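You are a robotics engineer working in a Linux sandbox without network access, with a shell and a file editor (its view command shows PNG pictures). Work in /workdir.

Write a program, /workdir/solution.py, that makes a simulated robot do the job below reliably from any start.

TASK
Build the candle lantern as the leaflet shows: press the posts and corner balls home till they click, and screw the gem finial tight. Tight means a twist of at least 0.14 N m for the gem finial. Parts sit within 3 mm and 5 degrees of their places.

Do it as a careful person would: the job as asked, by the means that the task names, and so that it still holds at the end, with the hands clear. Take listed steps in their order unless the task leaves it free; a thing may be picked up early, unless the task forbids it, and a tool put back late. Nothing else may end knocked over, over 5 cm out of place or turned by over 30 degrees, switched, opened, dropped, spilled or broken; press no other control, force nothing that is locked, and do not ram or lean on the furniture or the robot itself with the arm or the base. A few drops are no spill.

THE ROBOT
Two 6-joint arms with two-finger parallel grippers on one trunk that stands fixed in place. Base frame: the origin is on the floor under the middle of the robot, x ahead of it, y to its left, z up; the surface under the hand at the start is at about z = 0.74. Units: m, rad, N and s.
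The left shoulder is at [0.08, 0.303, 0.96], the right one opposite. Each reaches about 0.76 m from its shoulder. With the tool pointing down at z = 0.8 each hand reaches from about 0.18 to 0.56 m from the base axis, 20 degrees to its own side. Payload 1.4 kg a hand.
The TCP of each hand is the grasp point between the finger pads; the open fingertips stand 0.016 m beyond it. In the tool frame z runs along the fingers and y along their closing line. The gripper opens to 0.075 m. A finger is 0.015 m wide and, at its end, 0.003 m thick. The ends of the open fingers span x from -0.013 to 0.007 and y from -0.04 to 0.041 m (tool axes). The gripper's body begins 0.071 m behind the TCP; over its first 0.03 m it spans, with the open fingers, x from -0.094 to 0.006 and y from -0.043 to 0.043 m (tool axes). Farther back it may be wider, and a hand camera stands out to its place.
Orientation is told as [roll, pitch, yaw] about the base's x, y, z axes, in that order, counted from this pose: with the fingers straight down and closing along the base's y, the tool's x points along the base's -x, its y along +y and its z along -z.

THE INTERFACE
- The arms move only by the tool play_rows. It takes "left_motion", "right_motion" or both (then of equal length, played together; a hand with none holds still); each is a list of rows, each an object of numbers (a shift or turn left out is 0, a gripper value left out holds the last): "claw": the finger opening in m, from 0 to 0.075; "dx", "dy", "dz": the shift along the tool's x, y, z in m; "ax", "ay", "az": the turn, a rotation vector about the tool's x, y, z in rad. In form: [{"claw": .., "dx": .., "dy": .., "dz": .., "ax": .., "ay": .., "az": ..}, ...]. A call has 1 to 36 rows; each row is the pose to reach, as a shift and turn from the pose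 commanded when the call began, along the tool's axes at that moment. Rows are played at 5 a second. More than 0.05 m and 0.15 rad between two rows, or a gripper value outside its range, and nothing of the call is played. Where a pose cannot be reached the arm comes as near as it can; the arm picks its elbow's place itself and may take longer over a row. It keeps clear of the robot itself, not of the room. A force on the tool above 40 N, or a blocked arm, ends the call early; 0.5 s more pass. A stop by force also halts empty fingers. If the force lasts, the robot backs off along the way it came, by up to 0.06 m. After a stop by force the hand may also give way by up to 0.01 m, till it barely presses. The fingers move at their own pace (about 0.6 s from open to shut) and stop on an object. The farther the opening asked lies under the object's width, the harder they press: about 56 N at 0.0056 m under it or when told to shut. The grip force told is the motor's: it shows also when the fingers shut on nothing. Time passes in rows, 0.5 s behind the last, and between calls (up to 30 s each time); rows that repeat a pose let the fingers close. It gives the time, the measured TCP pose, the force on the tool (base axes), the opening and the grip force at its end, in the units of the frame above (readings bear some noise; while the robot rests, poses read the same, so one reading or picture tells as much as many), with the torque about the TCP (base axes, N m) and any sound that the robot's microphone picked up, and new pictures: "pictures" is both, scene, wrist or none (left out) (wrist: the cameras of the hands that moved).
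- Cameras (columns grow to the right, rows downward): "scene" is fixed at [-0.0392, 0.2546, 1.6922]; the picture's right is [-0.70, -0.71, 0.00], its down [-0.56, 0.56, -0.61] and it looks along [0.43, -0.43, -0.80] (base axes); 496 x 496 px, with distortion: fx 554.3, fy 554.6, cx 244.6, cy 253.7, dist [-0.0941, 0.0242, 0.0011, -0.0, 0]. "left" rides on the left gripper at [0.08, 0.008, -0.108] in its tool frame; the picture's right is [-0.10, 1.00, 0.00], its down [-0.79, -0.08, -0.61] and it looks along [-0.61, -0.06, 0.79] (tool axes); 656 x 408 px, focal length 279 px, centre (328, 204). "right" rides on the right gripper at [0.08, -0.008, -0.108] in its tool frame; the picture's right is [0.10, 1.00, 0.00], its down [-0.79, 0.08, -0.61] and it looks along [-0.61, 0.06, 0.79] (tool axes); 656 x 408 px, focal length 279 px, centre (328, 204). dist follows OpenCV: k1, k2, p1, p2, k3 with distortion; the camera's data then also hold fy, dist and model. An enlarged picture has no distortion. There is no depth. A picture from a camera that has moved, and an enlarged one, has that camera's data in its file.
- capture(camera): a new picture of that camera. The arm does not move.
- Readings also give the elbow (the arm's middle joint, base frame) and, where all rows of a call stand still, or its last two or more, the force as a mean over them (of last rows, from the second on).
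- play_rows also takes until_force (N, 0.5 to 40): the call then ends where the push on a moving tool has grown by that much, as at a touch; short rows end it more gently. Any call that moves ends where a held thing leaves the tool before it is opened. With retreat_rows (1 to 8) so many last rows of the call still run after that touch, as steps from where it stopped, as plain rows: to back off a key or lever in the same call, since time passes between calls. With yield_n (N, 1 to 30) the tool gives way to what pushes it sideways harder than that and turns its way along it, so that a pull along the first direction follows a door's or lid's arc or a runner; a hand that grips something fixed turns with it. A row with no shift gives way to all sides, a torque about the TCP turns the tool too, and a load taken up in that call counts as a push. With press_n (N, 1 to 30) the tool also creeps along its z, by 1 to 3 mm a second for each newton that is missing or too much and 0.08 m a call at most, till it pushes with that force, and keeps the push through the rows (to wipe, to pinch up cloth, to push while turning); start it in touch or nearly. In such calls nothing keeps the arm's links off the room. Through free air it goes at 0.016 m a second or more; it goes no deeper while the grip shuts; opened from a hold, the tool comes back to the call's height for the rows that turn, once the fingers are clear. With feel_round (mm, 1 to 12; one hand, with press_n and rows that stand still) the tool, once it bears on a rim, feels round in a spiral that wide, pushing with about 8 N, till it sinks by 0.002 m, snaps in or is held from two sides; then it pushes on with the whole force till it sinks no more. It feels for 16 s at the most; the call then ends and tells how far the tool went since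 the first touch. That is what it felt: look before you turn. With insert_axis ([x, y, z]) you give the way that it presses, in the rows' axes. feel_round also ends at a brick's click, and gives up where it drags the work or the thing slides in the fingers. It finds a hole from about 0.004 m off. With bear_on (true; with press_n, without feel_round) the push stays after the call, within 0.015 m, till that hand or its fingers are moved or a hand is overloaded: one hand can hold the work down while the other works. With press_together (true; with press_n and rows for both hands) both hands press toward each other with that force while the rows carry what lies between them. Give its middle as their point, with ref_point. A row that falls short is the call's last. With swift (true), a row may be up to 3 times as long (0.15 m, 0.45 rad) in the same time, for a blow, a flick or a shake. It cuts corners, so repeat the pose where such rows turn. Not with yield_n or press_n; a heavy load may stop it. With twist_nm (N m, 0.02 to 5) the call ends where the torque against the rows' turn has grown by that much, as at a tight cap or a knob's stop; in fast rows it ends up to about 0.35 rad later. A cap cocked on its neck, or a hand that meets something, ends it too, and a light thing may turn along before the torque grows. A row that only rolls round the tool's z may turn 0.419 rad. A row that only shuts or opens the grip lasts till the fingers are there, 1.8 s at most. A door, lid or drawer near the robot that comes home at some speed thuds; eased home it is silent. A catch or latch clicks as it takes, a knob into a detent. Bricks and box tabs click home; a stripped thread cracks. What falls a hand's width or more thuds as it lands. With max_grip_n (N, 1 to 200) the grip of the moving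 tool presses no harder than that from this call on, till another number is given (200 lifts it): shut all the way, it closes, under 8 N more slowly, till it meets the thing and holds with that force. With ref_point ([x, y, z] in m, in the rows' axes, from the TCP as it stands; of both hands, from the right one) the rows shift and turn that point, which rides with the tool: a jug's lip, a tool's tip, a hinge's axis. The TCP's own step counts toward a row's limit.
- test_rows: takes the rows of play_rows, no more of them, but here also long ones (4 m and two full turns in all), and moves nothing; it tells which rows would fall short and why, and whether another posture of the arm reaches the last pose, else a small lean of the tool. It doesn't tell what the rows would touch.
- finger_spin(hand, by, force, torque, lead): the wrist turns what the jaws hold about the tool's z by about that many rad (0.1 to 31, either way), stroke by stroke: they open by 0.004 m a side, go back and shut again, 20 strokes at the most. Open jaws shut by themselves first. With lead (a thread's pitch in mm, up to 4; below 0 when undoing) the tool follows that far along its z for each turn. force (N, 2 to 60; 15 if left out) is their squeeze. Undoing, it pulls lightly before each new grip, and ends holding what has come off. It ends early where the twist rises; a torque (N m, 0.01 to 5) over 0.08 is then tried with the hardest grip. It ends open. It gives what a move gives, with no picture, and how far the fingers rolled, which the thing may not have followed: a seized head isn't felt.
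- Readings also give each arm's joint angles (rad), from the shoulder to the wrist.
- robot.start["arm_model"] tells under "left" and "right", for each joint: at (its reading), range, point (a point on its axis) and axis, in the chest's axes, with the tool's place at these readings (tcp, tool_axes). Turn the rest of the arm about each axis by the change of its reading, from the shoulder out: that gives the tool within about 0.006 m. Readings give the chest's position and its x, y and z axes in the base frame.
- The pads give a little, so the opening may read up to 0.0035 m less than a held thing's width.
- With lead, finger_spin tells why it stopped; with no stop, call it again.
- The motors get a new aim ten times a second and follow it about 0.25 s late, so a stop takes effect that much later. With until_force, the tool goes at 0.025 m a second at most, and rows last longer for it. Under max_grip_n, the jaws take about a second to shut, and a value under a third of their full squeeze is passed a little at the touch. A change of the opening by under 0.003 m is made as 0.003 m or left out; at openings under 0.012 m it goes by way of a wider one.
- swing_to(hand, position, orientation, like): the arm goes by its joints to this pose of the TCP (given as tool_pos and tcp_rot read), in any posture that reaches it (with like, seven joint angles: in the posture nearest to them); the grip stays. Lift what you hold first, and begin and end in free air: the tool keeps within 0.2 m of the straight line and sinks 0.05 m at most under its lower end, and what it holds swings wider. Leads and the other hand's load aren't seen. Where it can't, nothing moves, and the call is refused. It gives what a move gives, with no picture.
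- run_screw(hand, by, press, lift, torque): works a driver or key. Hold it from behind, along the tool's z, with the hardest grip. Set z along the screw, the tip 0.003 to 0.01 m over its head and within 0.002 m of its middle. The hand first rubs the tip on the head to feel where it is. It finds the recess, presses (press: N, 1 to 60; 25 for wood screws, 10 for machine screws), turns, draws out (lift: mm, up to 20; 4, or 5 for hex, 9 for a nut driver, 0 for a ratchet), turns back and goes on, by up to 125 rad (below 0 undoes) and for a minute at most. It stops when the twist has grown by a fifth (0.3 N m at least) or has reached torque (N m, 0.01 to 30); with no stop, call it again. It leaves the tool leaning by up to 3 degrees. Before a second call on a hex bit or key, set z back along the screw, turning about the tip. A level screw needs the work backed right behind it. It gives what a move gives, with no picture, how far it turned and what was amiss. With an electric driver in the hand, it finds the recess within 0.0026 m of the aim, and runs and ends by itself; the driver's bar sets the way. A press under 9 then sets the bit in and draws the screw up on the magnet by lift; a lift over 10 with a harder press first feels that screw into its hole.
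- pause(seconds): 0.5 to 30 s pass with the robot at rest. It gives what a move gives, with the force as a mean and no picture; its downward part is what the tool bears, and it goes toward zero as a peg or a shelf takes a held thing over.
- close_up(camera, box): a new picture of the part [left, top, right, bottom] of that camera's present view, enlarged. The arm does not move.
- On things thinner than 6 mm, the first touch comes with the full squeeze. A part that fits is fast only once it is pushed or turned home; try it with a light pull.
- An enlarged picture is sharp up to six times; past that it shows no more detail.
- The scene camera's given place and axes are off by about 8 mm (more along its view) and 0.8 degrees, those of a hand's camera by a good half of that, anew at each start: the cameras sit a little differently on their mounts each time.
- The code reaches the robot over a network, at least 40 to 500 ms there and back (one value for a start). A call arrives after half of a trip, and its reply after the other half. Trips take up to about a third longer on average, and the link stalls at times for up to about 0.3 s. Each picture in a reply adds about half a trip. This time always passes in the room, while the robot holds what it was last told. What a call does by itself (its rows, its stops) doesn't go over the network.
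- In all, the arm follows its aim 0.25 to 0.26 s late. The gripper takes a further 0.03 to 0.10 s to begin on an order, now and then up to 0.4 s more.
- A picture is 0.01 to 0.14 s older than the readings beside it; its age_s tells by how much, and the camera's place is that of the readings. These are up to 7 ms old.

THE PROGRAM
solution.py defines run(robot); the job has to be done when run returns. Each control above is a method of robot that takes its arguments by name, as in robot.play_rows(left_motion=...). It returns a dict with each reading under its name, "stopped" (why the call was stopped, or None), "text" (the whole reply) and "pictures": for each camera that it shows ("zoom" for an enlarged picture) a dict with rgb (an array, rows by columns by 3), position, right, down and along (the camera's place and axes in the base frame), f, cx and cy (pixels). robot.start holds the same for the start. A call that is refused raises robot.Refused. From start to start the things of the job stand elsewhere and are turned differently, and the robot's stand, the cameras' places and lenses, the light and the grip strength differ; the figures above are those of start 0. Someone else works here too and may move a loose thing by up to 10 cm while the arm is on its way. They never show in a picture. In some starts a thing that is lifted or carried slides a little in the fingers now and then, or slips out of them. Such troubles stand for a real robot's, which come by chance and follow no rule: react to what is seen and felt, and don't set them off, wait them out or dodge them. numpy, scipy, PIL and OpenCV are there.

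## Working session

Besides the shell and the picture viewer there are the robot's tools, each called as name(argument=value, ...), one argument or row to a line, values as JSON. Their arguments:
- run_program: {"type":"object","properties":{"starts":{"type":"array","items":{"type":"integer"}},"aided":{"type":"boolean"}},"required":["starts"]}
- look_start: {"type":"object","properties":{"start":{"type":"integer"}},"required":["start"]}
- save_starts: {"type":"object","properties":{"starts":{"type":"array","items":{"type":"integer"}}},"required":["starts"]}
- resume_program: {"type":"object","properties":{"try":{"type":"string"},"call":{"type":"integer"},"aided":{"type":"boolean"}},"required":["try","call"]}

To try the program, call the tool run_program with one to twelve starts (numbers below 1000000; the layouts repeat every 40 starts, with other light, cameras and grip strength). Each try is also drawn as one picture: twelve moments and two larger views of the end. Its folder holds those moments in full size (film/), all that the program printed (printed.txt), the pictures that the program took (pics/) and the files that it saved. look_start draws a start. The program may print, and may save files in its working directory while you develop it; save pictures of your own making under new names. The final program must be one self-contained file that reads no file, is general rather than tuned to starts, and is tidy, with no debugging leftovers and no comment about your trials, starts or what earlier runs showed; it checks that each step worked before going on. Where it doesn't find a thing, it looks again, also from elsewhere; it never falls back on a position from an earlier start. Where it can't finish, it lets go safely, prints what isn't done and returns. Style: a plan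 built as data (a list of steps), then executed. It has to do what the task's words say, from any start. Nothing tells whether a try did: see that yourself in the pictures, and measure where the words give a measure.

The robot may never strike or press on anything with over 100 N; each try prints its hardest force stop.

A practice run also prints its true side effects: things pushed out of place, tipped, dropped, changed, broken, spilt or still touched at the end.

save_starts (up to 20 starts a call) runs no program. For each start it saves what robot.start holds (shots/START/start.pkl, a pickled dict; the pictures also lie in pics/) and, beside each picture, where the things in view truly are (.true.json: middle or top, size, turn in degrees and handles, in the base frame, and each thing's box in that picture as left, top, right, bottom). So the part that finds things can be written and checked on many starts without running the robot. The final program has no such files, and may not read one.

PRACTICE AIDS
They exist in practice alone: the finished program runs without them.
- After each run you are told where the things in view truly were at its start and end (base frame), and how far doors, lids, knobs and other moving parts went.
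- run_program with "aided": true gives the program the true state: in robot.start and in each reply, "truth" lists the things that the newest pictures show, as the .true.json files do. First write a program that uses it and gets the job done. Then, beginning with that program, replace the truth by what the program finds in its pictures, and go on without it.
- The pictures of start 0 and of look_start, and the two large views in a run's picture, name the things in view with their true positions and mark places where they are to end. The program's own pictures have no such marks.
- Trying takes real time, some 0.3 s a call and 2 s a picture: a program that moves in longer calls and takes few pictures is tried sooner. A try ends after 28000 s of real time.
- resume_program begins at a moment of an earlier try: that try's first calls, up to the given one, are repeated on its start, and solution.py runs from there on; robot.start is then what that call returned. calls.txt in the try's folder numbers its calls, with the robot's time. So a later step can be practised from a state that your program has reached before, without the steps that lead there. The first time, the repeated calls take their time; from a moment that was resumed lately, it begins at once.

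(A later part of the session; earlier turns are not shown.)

```bash
cd /workdir && cat src/h_room.py; cat dev/off.py; ls runs/043_start92/*.pkl; sed -n 135,202p src/c_parts.py
```

```text
# ---------------------------------------------------------------------------
# Clearance and paths
# ---------------------------------------------------------------------------

CELL = 2.5 * MM
GRID_CORNER, GRID_SIZE = np.array([-0.15, -0.95]), np.array([420, 760])
MARGINS = np.array([0, 1, 2, 4, 6, 8, 12, 18, 24])
STAND = Shape().solid(box_corners((-80, 152), (-442, 442), (806, 862)))     # the platform that bears the arms
UNDER_STAND = Shape().solid(box_corners((-80, 120), (-410, 410), (740, 862)))
NEVER = 1e6


@functools.lru_cache(maxsize=None)
def hand_spheres(opening):
    """Spheres (x, y, z, radius) in the tool frame that cover the hand at an opening in whole mm."""
    spheres = []
    for z in (16, 13, 10, 7, 3, -3, -11, -20, -28, -35, -48):
        back, inner, outer = (np.interp(-z, -FINGER[:, 0], FINGER[:, k]) for k in (1, 2, 3))
        for x in np.linspace(back, 7, min(7, 2 + int((7 - back) / 12))):
            faces = (inner, outer) if x in (back, 7) else (outer,)
            spheres += [(x, side * (opening / 2 + y), z, 0) for side in (1, -1) for y in faces]
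    half = max(46, opening / 2 + 24) - 14
    spheres += [(x, y, -68, 18) for x in np.linspace(-82, -8, 4) for y in np.linspace(-half, half, 4)]
    spheres += [(-52, 0, -100, 40), (-44, 0, -135, 34), (-44, 0, -170, 36), (-44, 0, -200, 36)]
    spheres += [(0, 0, -130, 10), (25, 0, -125, 10), (50, 0, -120, 10), (84, 0, -112, 24)]
    return np.array(spheres) * MM


@functools.lru_cache(maxsize=None)
def skin(kind):
    """Points on a part's outside."""
    corners = kind.corners[ConvexHull(kind.corners).vertices]
    points = np.array([a + (b - a) * k / 6 for a, b in itertools.combinations(corners, 2) for k in range(1, 6)])
    points = points[np.abs(kind.shape.distance(points)) < MM]
    return np.vstack([corners, points[np.unique(np.round(points / (16 * MM)), axis=0, return_index=True)[1]]])


class Room:
    """Height maps of the given (shape, pose) pairs on the table, widened by each of the margins. other is the
    second arm, whose limbs count as nearer by the factor wariness; shunned are (chain, tool pose) pairs that have not
    worked; leeway is added to every clearance."""

    def __init__(self, things, other=None, shunned=()):
        self.other, self.shunned, self.leeway, self.wariness = other, shunned, 0, 2.4
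        heights = np.full(GRID_SIZE, TABLE, np.float32)
        for shape, T in things + [(UNDER_STAND, np.eye(4))]:
            for planes, corners in zip(shape.solids, shape.corners):
                self.paint(heights, planes @ inv(T), moved(T, corners))
        maps = [heights]
        for grow in np.diff(MARGINS):
            maps.append(cv2.dilate(maps[-1], cv2.getStructuringElement(cv2.MORPH_ELLIPSE, (2 * grow + 1,) * 2)))
        self.maps = np.stack(maps, -1).reshape(-1, len(maps))

    @staticmethod
    def paint(heights, planes, corners):
        low, high = (np.clip((bound[:2] - GRID_CORNER) / CELL + pad, 0, GRID_SIZE).astype(int)
                     for bound, pad in ((corners.min(0), -1), (corners.max(0), 3)))
        cells = np.stack(np.mgrid[low[0]:high[0], low[1]:high[1]], -1) * CELL + GRID_CORNER
        rise = np.where(np.abs(planes[:, 2]) < 1e-4, 1e-4, planes[:, 2])
        bounds = -(cells @ planes[:, :2].T + planes[:, 3] - 0.4 * CELL * np.linalg.norm(planes[:, :2], axis=1)) / rise
        top = np.where(rise > 0, bounds, corners[:, 2].max()).min(-1)
        bottom = np.where(rise < 0, bounds, corners[:, 2].min()).max(-1)
        patch = heights[low[0]:high[0], low[1]:high[1]]
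        patch[:] = np.maximum(patch, np.where(top >= bottom, top, 0))

    def heights(self, points):
        cells = np.clip(np.rint((points[..., :2] - GRID_CORNER) / CELL), 0, GRID_SIZE - 1).astype(np.int32)
        return self.maps[cells[..., 0] * GRID_SIZE[1] + cells[..., 1]]

    def clearance(self, chain, q, spheres):
        """The least distance of the arm, with these spheres in its tool frame, to anything, at each posture."""
        joints, _, T = chain.frames(q)
        limbs = joints[:, 3:4] + (joints[:, 2:3] - joints[:, 3:4]) * np.array([0, 0.2, 0.4, 0.6])[:, None]
        points = np.concatenate([spheres[:, :3] @ T[:, :3, :3].transpose(0, 2, 1) + T[:, None, :3, 3], limbs], 1)
        radii = np.r_[spheres[:, 3], [38 * MM] * 4]
        free = np.minimum(points[..., 2:].astype(np.float32) - self.heights(points), (MARGINS + 0.4) * CELL).max(-1)
        low, high = STAND.corners[0][[0, -1]]
        near = points[..., 0] < high[0] + 0.08
        free[near] = np.minimum(free[near], np.linalg.norm(points[near] - points[near].clip(low, high), axis=1) - 11 * MM)
        bulky, upper = np.flatnonzero(spheres[:, 3]), unit(joints[:, 2:3] - joints[:, 1:2])
        out = points[:, bulky] - joints[:, 1:2]
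        aside = out - upper * np.clip((out * upper).sum(-1, keepdims=True), 0, chain.upper)
        free[:, bulky] = np.min([free[:, bulky], np.linalg.norm(aside, axis=-1) - 42 * MM,
                                 np.linalg.norm(points[:, bulky] - chain.base, axis=-1) - 60 * MM], axis=0)
        free -= radii
        if self.other:
            shape, place, limbs = self.other
            near = np.linalg.norm(T[:, :3, 3] - place[:3, 3], axis=1) < 0.55
            there = points[near].reshape(-1, 3)
            to_hand, to_limbs = (apart.reshape(-1, len(radii)) - radii for apart in (
                shape.distance(moved(inv(place), there)), np.linalg.norm(there[:, None] - limbs, axis=-1).min(1) - 42 * MM))
            free[near] = np.min([free[near], to_hand, to_limbs / self.wariness], axis=0)
        return free.min(1) + self.leeway

    def costs(self, chain, tools, spheres, lifts=(), least=0.3 * MM):
        """How awkward each tool pose is, if it must also be reached when shifted by each of the lifts."""
        shape, tools = tools.shape[:-2], tools.reshape(-1, 4, 4)
        q, room = chain.solve(tools)
        for lift in lifts:
            room = np.minimum(room, chain.solve(lift(tools))[1] + 0.035)
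        costs = np.full(len(tools), NEVER)
        reached = np.flatnonzero((room > 0.07) & (tools[:, 2, 3] - 0.12 * tools[:, 2, 2] > TABLE + 0.05))
        for batch in np.array_split(reached, 1 + len(reached) // 500):
            if len(batch):
                free = self.clearance(chain, q[batch], spheres)
                costs[batch] = np.where(free > least, 4 * MM / (np.abs(free) + MM) + 0.02 / room[batch] ** 2
                                        + 0.1 * q[batch, 4] ** 2, NEVER)
        return (costs + sum(3 * likeness(tools, T) for owner, T in self.shunned if owner is chain)).reshape(shape)

    def blind(self, eyes, targets):
        """Whether something stands in the view from each eye to its target."""
        points = eyes[..., None, :] + (targets - eyes)[..., None, :] * np.linspace(0.1, 0.7, 10)[:, None]
        return (self.heights(points)[..., 1] > points[..., 2]).any(-1)

    def risk(self, chain, a, b, spheres, ends):
        """What it costs that the joint motion from a to b comes near things. The ends of the whole way are given as
        (tool position, clearance): close to them, less is asked."""
        q = np.linspace(a, b, 3 + int(np.abs(b - a).max() / 0.025))
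        at, free = chain.tool(q)[:, :3, 3], self.clearance(chain, q, spheres)
        wanted, needed = (np.minimum(most, np.min([there + slope * np.linalg.norm(at - end, axis=1) for end, there in ends],
                                                  axis=0) - 1.5 * MM) for slope, most in ((0.2, 19 * MM), (0.01, 6 * MM)))
        return NEVER if (free < needed).any() else 200 * max(0, (wanted - free).max())

    def path(self, chain, start, goal, spheres, rng):
        """Postures that lead from start to goal, found on a small road map whose edges are checked on demand."""
        nodes = np.array([start, goal])
        tools = chain.tool(nodes)
        ends = list(zip(tools[:, :3, 3], self.clearance(chain, nodes, spheres)))
        if not self.risk(chain, start, goal, spheres, ends):
            return [goal]
        for T, q in zip(tools, nodes):
            inward = unit((chain.base - T[:3, 3]) * [1, 1, 0])
            above = [raised(T, h) for h in (0.02, 0.04, 0.07, 0.1, 0.14, 0.18, 0.23)]
            above += [backed(d)(T) for d in (0.015, 0.04, 0.08)]
            above += [nudged(T, np.r_[UP * rng.uniform(0.02, 0.3) + inward * rng.uniform(-0.07, 0.15) + rng.normal(0, 0.025, 3),
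                                      np.cross(UP, inward) * rng.uniform(0, 0.5)]) for _ in range(24)]
            above += [nudged(backed(0.03)(T), rng.normal(0, [0.035] * 3 + [0.1] * 3)) for _ in range(8)]
            postures, room = chain.solve(np.array(above))
            nodes = np.vstack([nodes, postures[room > 0.03], [[q[0], 0.1, 1.3, 1.1, 0, 0], [q[0], 0.1, 1.4, 1.3, 0, q[5]]]])
        nodes = np.vstack([nodes[:2], nodes[2:][self.clearance(chain, nodes[2:], spheres) > 0]])
        at = chain.tool(nodes)[:, :3, 3]
        lengths = np.linalg.norm(at[:, None] - at, axis=-1) + 0.15 * np.linalg.norm(nodes[:, None] - nodes, axis=-1) + 0.04
        checked = np.eye(len(nodes), dtype=bool)
        while True:
            usable = lengths if checked.sum() < len(nodes) + 400 else np.where(checked, lengths, NEVER)
            distance, before = dijkstra(usable, indices=0, return_predecessors=True)
            if distance[1] > NEVER / 2:
                return None
            route = [1]
            while route[0]:
                route.insert(0, before[route[0]])
            edge = next((edge for edge in zip(route, route[1:]) if not checked[edge]), None)
            if edge is None:
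                return list(nodes[route[1:]])
            lengths[edge] += self.risk(chain, *nodes[list(edge)], spheres, ends)
            checked[edge] = True
# offline loader with checkpoints
import os,pickle,glob,json,time
os.chdir('/workdir/tmp')
for f in sorted(glob.glob('/workdir/src/*.py'))+['/workdir/dev/hook.py']:exec(compile(open(f).read(),f,'exec'))
def ck(run,start,n=None):
    fs=sorted(glob.glob('/workdir/runs/%03d_start%d/ck*.pkl'%(run,start)))
    f=fs[-1] if n is None else [x for x in fs if int(x[-8:-4])==n][0]
    return restore(None,f)
def runpic(run,name):
    f=glob.glob('/workdir/runs/%03d_*%s/pics/%s*.json'%(run[0],'start%d'%run[1],name))
    f=[x for x in f if 'true' not in x][0];d=json.load(open(f));d['rgb']=cv2.imread(f[:-5]+'.png')[:,:,::-1];return d
def callpic(run,start,n):
    d='/workdir/runs/%03d_start%d/'%(run,start)
    calls=[l.split() for l in open(d+'calls.txt') if l[0].isdigit()]
    ns=[int(c[0]) for c in calls if c[3] in('capture','close_up')]
    fs=sorted((f for f in glob.glob(d+'pics/*.png') if not os.path.basename(f).startswith('000')),key=lambda f:int(os.path.basename(f).split('_')[0]))
    f=fs[ns.index(n)-len(ns)];j=json.load(open(f[:-4]+'.json'));j['rgb']=cv2.imread(f)[:,:,::-1];return j
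runs/043_start92/ck0005.pkl
runs/043_start92/ck0061.pkl
runs/043_start92/ck0086.pkl
runs/043_start92/ck0114.pkl
runs/043_start92/ck0142.pkl
runs/043_start92/ck0178.pkl
runs/043_start92/ck0217.pkl
runs/043_start92/ck0283.pkl
runs/043_start92/ck0316.pkl
runs/043_start92/ck0421.pkl
runs/043_start92/ck0509.pkl
runs/043_start92/ck0604.pkl

class Kind:
    """spins: how many turns about z look the same (0: round). rests: the tilt, height and roll of each way that it
    can lie. It is gripped along its y, where it is width thick, at one of the pinches (x, y, z, cost, and the hand's
    tilt unless that is free), with the fingertips reaching depth beyond. entry: how far above its seat it comes clear.
    drop: how far above its place it may be let go. echoes: the shifts at which it looks partly like itself. slants:
    how far the fingers may be askew to its faces when they take it."""

    def __init__(self, shape, spins, tint, rests=((0, 0),), width=0, pinches=(), depth=0, entry=0, leans=(0,),
                 twists=(0,), core=None, drop=0, echoes=(), slants=(0,)):
        self.shape, self.spins, self.tint, self.width, self.entry = shape, spins, tint, width * MM, entry * MM
        self.drop, self.stands, self.slants = drop * MM, rests[0][0] == 0, slants
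        self.echoes = [pose(side * shift * MM) for shift in echoes for side in (1, -1)]
        self.deep = entry > 50                              # it slides a long way down between guides
        self.narrowest = max(self.width - 3.5 * MM, MM)     # the least that the soft pads read when they hold it
        self.rests = [pose(UP * height * MM, turn(Y * tilt * DEG) @ turn(UP * sum(roll) * DEG))
                      for tilt, height, *roll in rests]
        self.corners = np.vstack(shape.corners)
        self.middle = (self.corners.min(0) + self.corners.max(0)) / 2
        self.radius = np.linalg.norm(self.corners - self.middle, axis=1).max()
        inside = np.random.default_rng(0).uniform(self.corners.min(0), self.corners.max(0), (2000, 3))
        self.core = inside[shape.distance(inside) < -MM][:30] if core is None else np.array(core) * MM
        self.turns = np.array([yawed(a) for a in np.linspace(0, 2 * math.pi, spins or 24, endpoint=False)])
        self.pad = np.array([-2, 0, FINGER[0, 0] - depth]) * MM
        self.top = max((pinch[2] * MM for pinch in pinches), default=0) + self.pad[2]
        ways = [(pinch, twist, tilt, lean) for pinch in pinches for twist in twists
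                for tilt in pinch[4:] or range(-180, 180, 12) for lean in leans]
        self.grasps = np.array([yawed(twist * DEG) @ tool_pose(np.array(pinch[:3]) * MM, 0, tilt * DEG, lean * DEG)
                                for pinch, twist, tilt, lean in ways]).reshape(-1, 4, 4) @ pose(-self.pad)
        self.awkward = np.array([pinch[3] + (lean / 22) ** 2 for pinch, _, _, lean in ways])

    def slanted(self, grasps, slant):
        return grasps @ pose(self.pad, turn(X * slant * DEG)) @ pose(-self.pad)

    def yaws(self, rest, step):
        """The turns about the vertical that are worth telling apart when it lies in this way."""
        upright = abs(rest[2, 2]) > 0.99
        span = {0: 0, 1: 40 * DEG}.get(self.spins, 2 * math.pi / max(self.spins, 1)) if upright else 2 * math.pi
        count = max(1, math.ceil(span / step))
        return (np.arange(count) - count // 2) * span / count


PANE_BORDER = [(x, 0, z) for x in range(-40, 41, 10) for z in (54, 74, 94) if abs(x) == 40 or z == 94]
PANE_PINCHES = [(0, 0, 86, 1), (-14, 0, 76, 0), (14, 0, 76, 0), (-26, 0, 86, 2), (26, 0, 86, 2)]
RING_PINCHES = [(0, 0, 23, 0, 0), (3, 0, 24.8, 2, 12), (3.6, 0, 26.4, 4, 24), (4, 0, 27.6, 6, 36), (3.4, 0, 28.6, 8, 48)]
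PLINTH = Kind(plinth_shape(), 4, PALE, ((0, 0),), 63.8, RING_PINCHES, 2, 8, twists=range(0, 360, 15))
PLINTH.turns = PLINTH.turns[:1]     # it keeps its heading when it is moved
CUP = Kind(cup_shape(), 0, GOLD, ((0, 0), (180, 24), (90, 26)), 52, [(0, 0, 18, 0)], 9, 5)
CANDLE = Kind(candle_shape(), 0, PALE, ((0, 0), (90, 19), (21, 3)), 38, [(0, 0, 33, 0), (0, 0, 14, 0.5)], 9, 21)
POST = Kind(post_shape(), 4, GREY, ((90, 9),), 18, [(0, 0, 78, 0), (0, 0, 89, 1), (0, 0, 45, 3)], 8, 10)
MIRROR, PANE = (Kind(pane_shape(), 2, tint, ((90, 1.5, 90),), 3, PANE_PINCHES, 10, 98, core=PANE_BORDER,
                     slants=range(-20, 21, 5)) for tint in (GOLD, GREY))
FRAME = Kind(frame_shape(), 4, PALE, ((0, 0),), 27, [(0, y, z, z / 2 - 4) for y in (50.5, -50.5) for z in (8, 10)], 5, 7,
             echoes=(27 * X, 27 * Y))
BALL = Kind(ball_shape(), 0, GREY, ((0, 9),), 23, [(0, 0, 0, 0)], 4.5, 8, (0, -14, 14, -28, 28), drop=2)
ROOF = Kind(roof_shape(), 4, (-0.12, 0.16, 0.45, 9), ((0, 6),), 30, [(0, 0, 31, 0)], 6, 7)
FINIAL = Kind(finial_shape(), 8, TEAL, ((0, 0), (180, 24), (90, 13), (124.2, 19.8), (47.4, 6.2)), 27.5, [(0, 0, 11, 0)], 6, 3)

POST_HOLES = [pose((x * MM, 0, 20 * MM)) for x in RACK_PLACES]
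PANE_SLOTS = [pose((x * MM, 120 * MM, MAT), QUARTERS[1]) for x in RACK_PLACES]
TRAY = Kind(tray_shape(), 1, SLATE)
RACK = Kind(rack_shape(), 1, SLATE, core=list(itertools.product(range(-130, 131, 30), (-24, 30, 55, 178), (8,))))
FULL_RACK = Kind(functools.reduce(lambda shape, hole: shape.add(POST.shape, hole), POST_HOLES, rack_shape()), 1, SLATE,
                 core=RACK.core / MM)
# Stretches along the open lanes of the rack's mat: inside its near end, past its far end, inside that, and before the near end.
MAT_ENDS = np.array([list(itertools.product(x + np.arange(-18, 19, 9), (-23, 28, 40, 52, 64, 178), (4,)))
                     for x in (-108, 185, 115, -176)]) * MM
FLAT = (PLINTH, TRAY, RACK, FULL_RACK)
```

```bash
cd /workdir; wc -l src/*.py; cat dev/off.py
```

```text
   117 src/a_geom.py
   138 src/b_shape.py
   202 src/c_parts.py
   352 src/d_vision.py
    80 src/e_kin.py
   100 src/f_belief.py
   231 src/g_arm.py
   158 src/h_room.py
   407 src/i_station.py
   175 src/j_grasps.py
   528 src/k_skills.py
    76 src/l_plan.py
  2564 total
# offline loader with checkpoints
import os,pickle,glob,json,time
os.chdir('/workdir/tmp')
for f in sorted(glob.glob('/workdir/src/*.py'))+['/workdir/dev/hook.py']:exec(compile(open(f).read(),f,'exec'))
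def ck(run,start,n=None):
    fs=sorted(glob.glob('/workdir/runs/%03d_start%d/ck*.pkl'%(run,start)))
    f=fs[-1] if n is None else [x for x in fs if int(x[-8:-4])==n][0]
    return restore(None,f)
def runpic(run,name):
    f=glob.glob('/workdir/runs/%03d_*%s/pics/%s*.json'%(run[0],'start%d'%run[1],name))
    f=[x for x in f if 'true' not in x][0];d=json.load(open(f));d['rgb']=cv2.imread(f[:-5]+'.png')[:,:,::-1];return d
def callpic(run,start,n):
    d='/workdir/runs/%03d_start%d/'%(run,start)
    calls=[l.split() for l in open(d+'calls.txt') if l[0].isdigit()]
    ns=[int(c[0]) for c in calls if c[3] in('capture','close_up')]
    fs=sorted((f for f in glob.glob(d+'pics/*.png') if not os.path.basename(f).startswith('000')),key=lambda f:int(os.path.basename(f).split('_')[0]))
    f=fs[ns.index(n)-len(ns)];j=json.load(open(f[:-4]+'.json'));j['rgb']=cv2.imread(f)[:,:,::-1];return j
```

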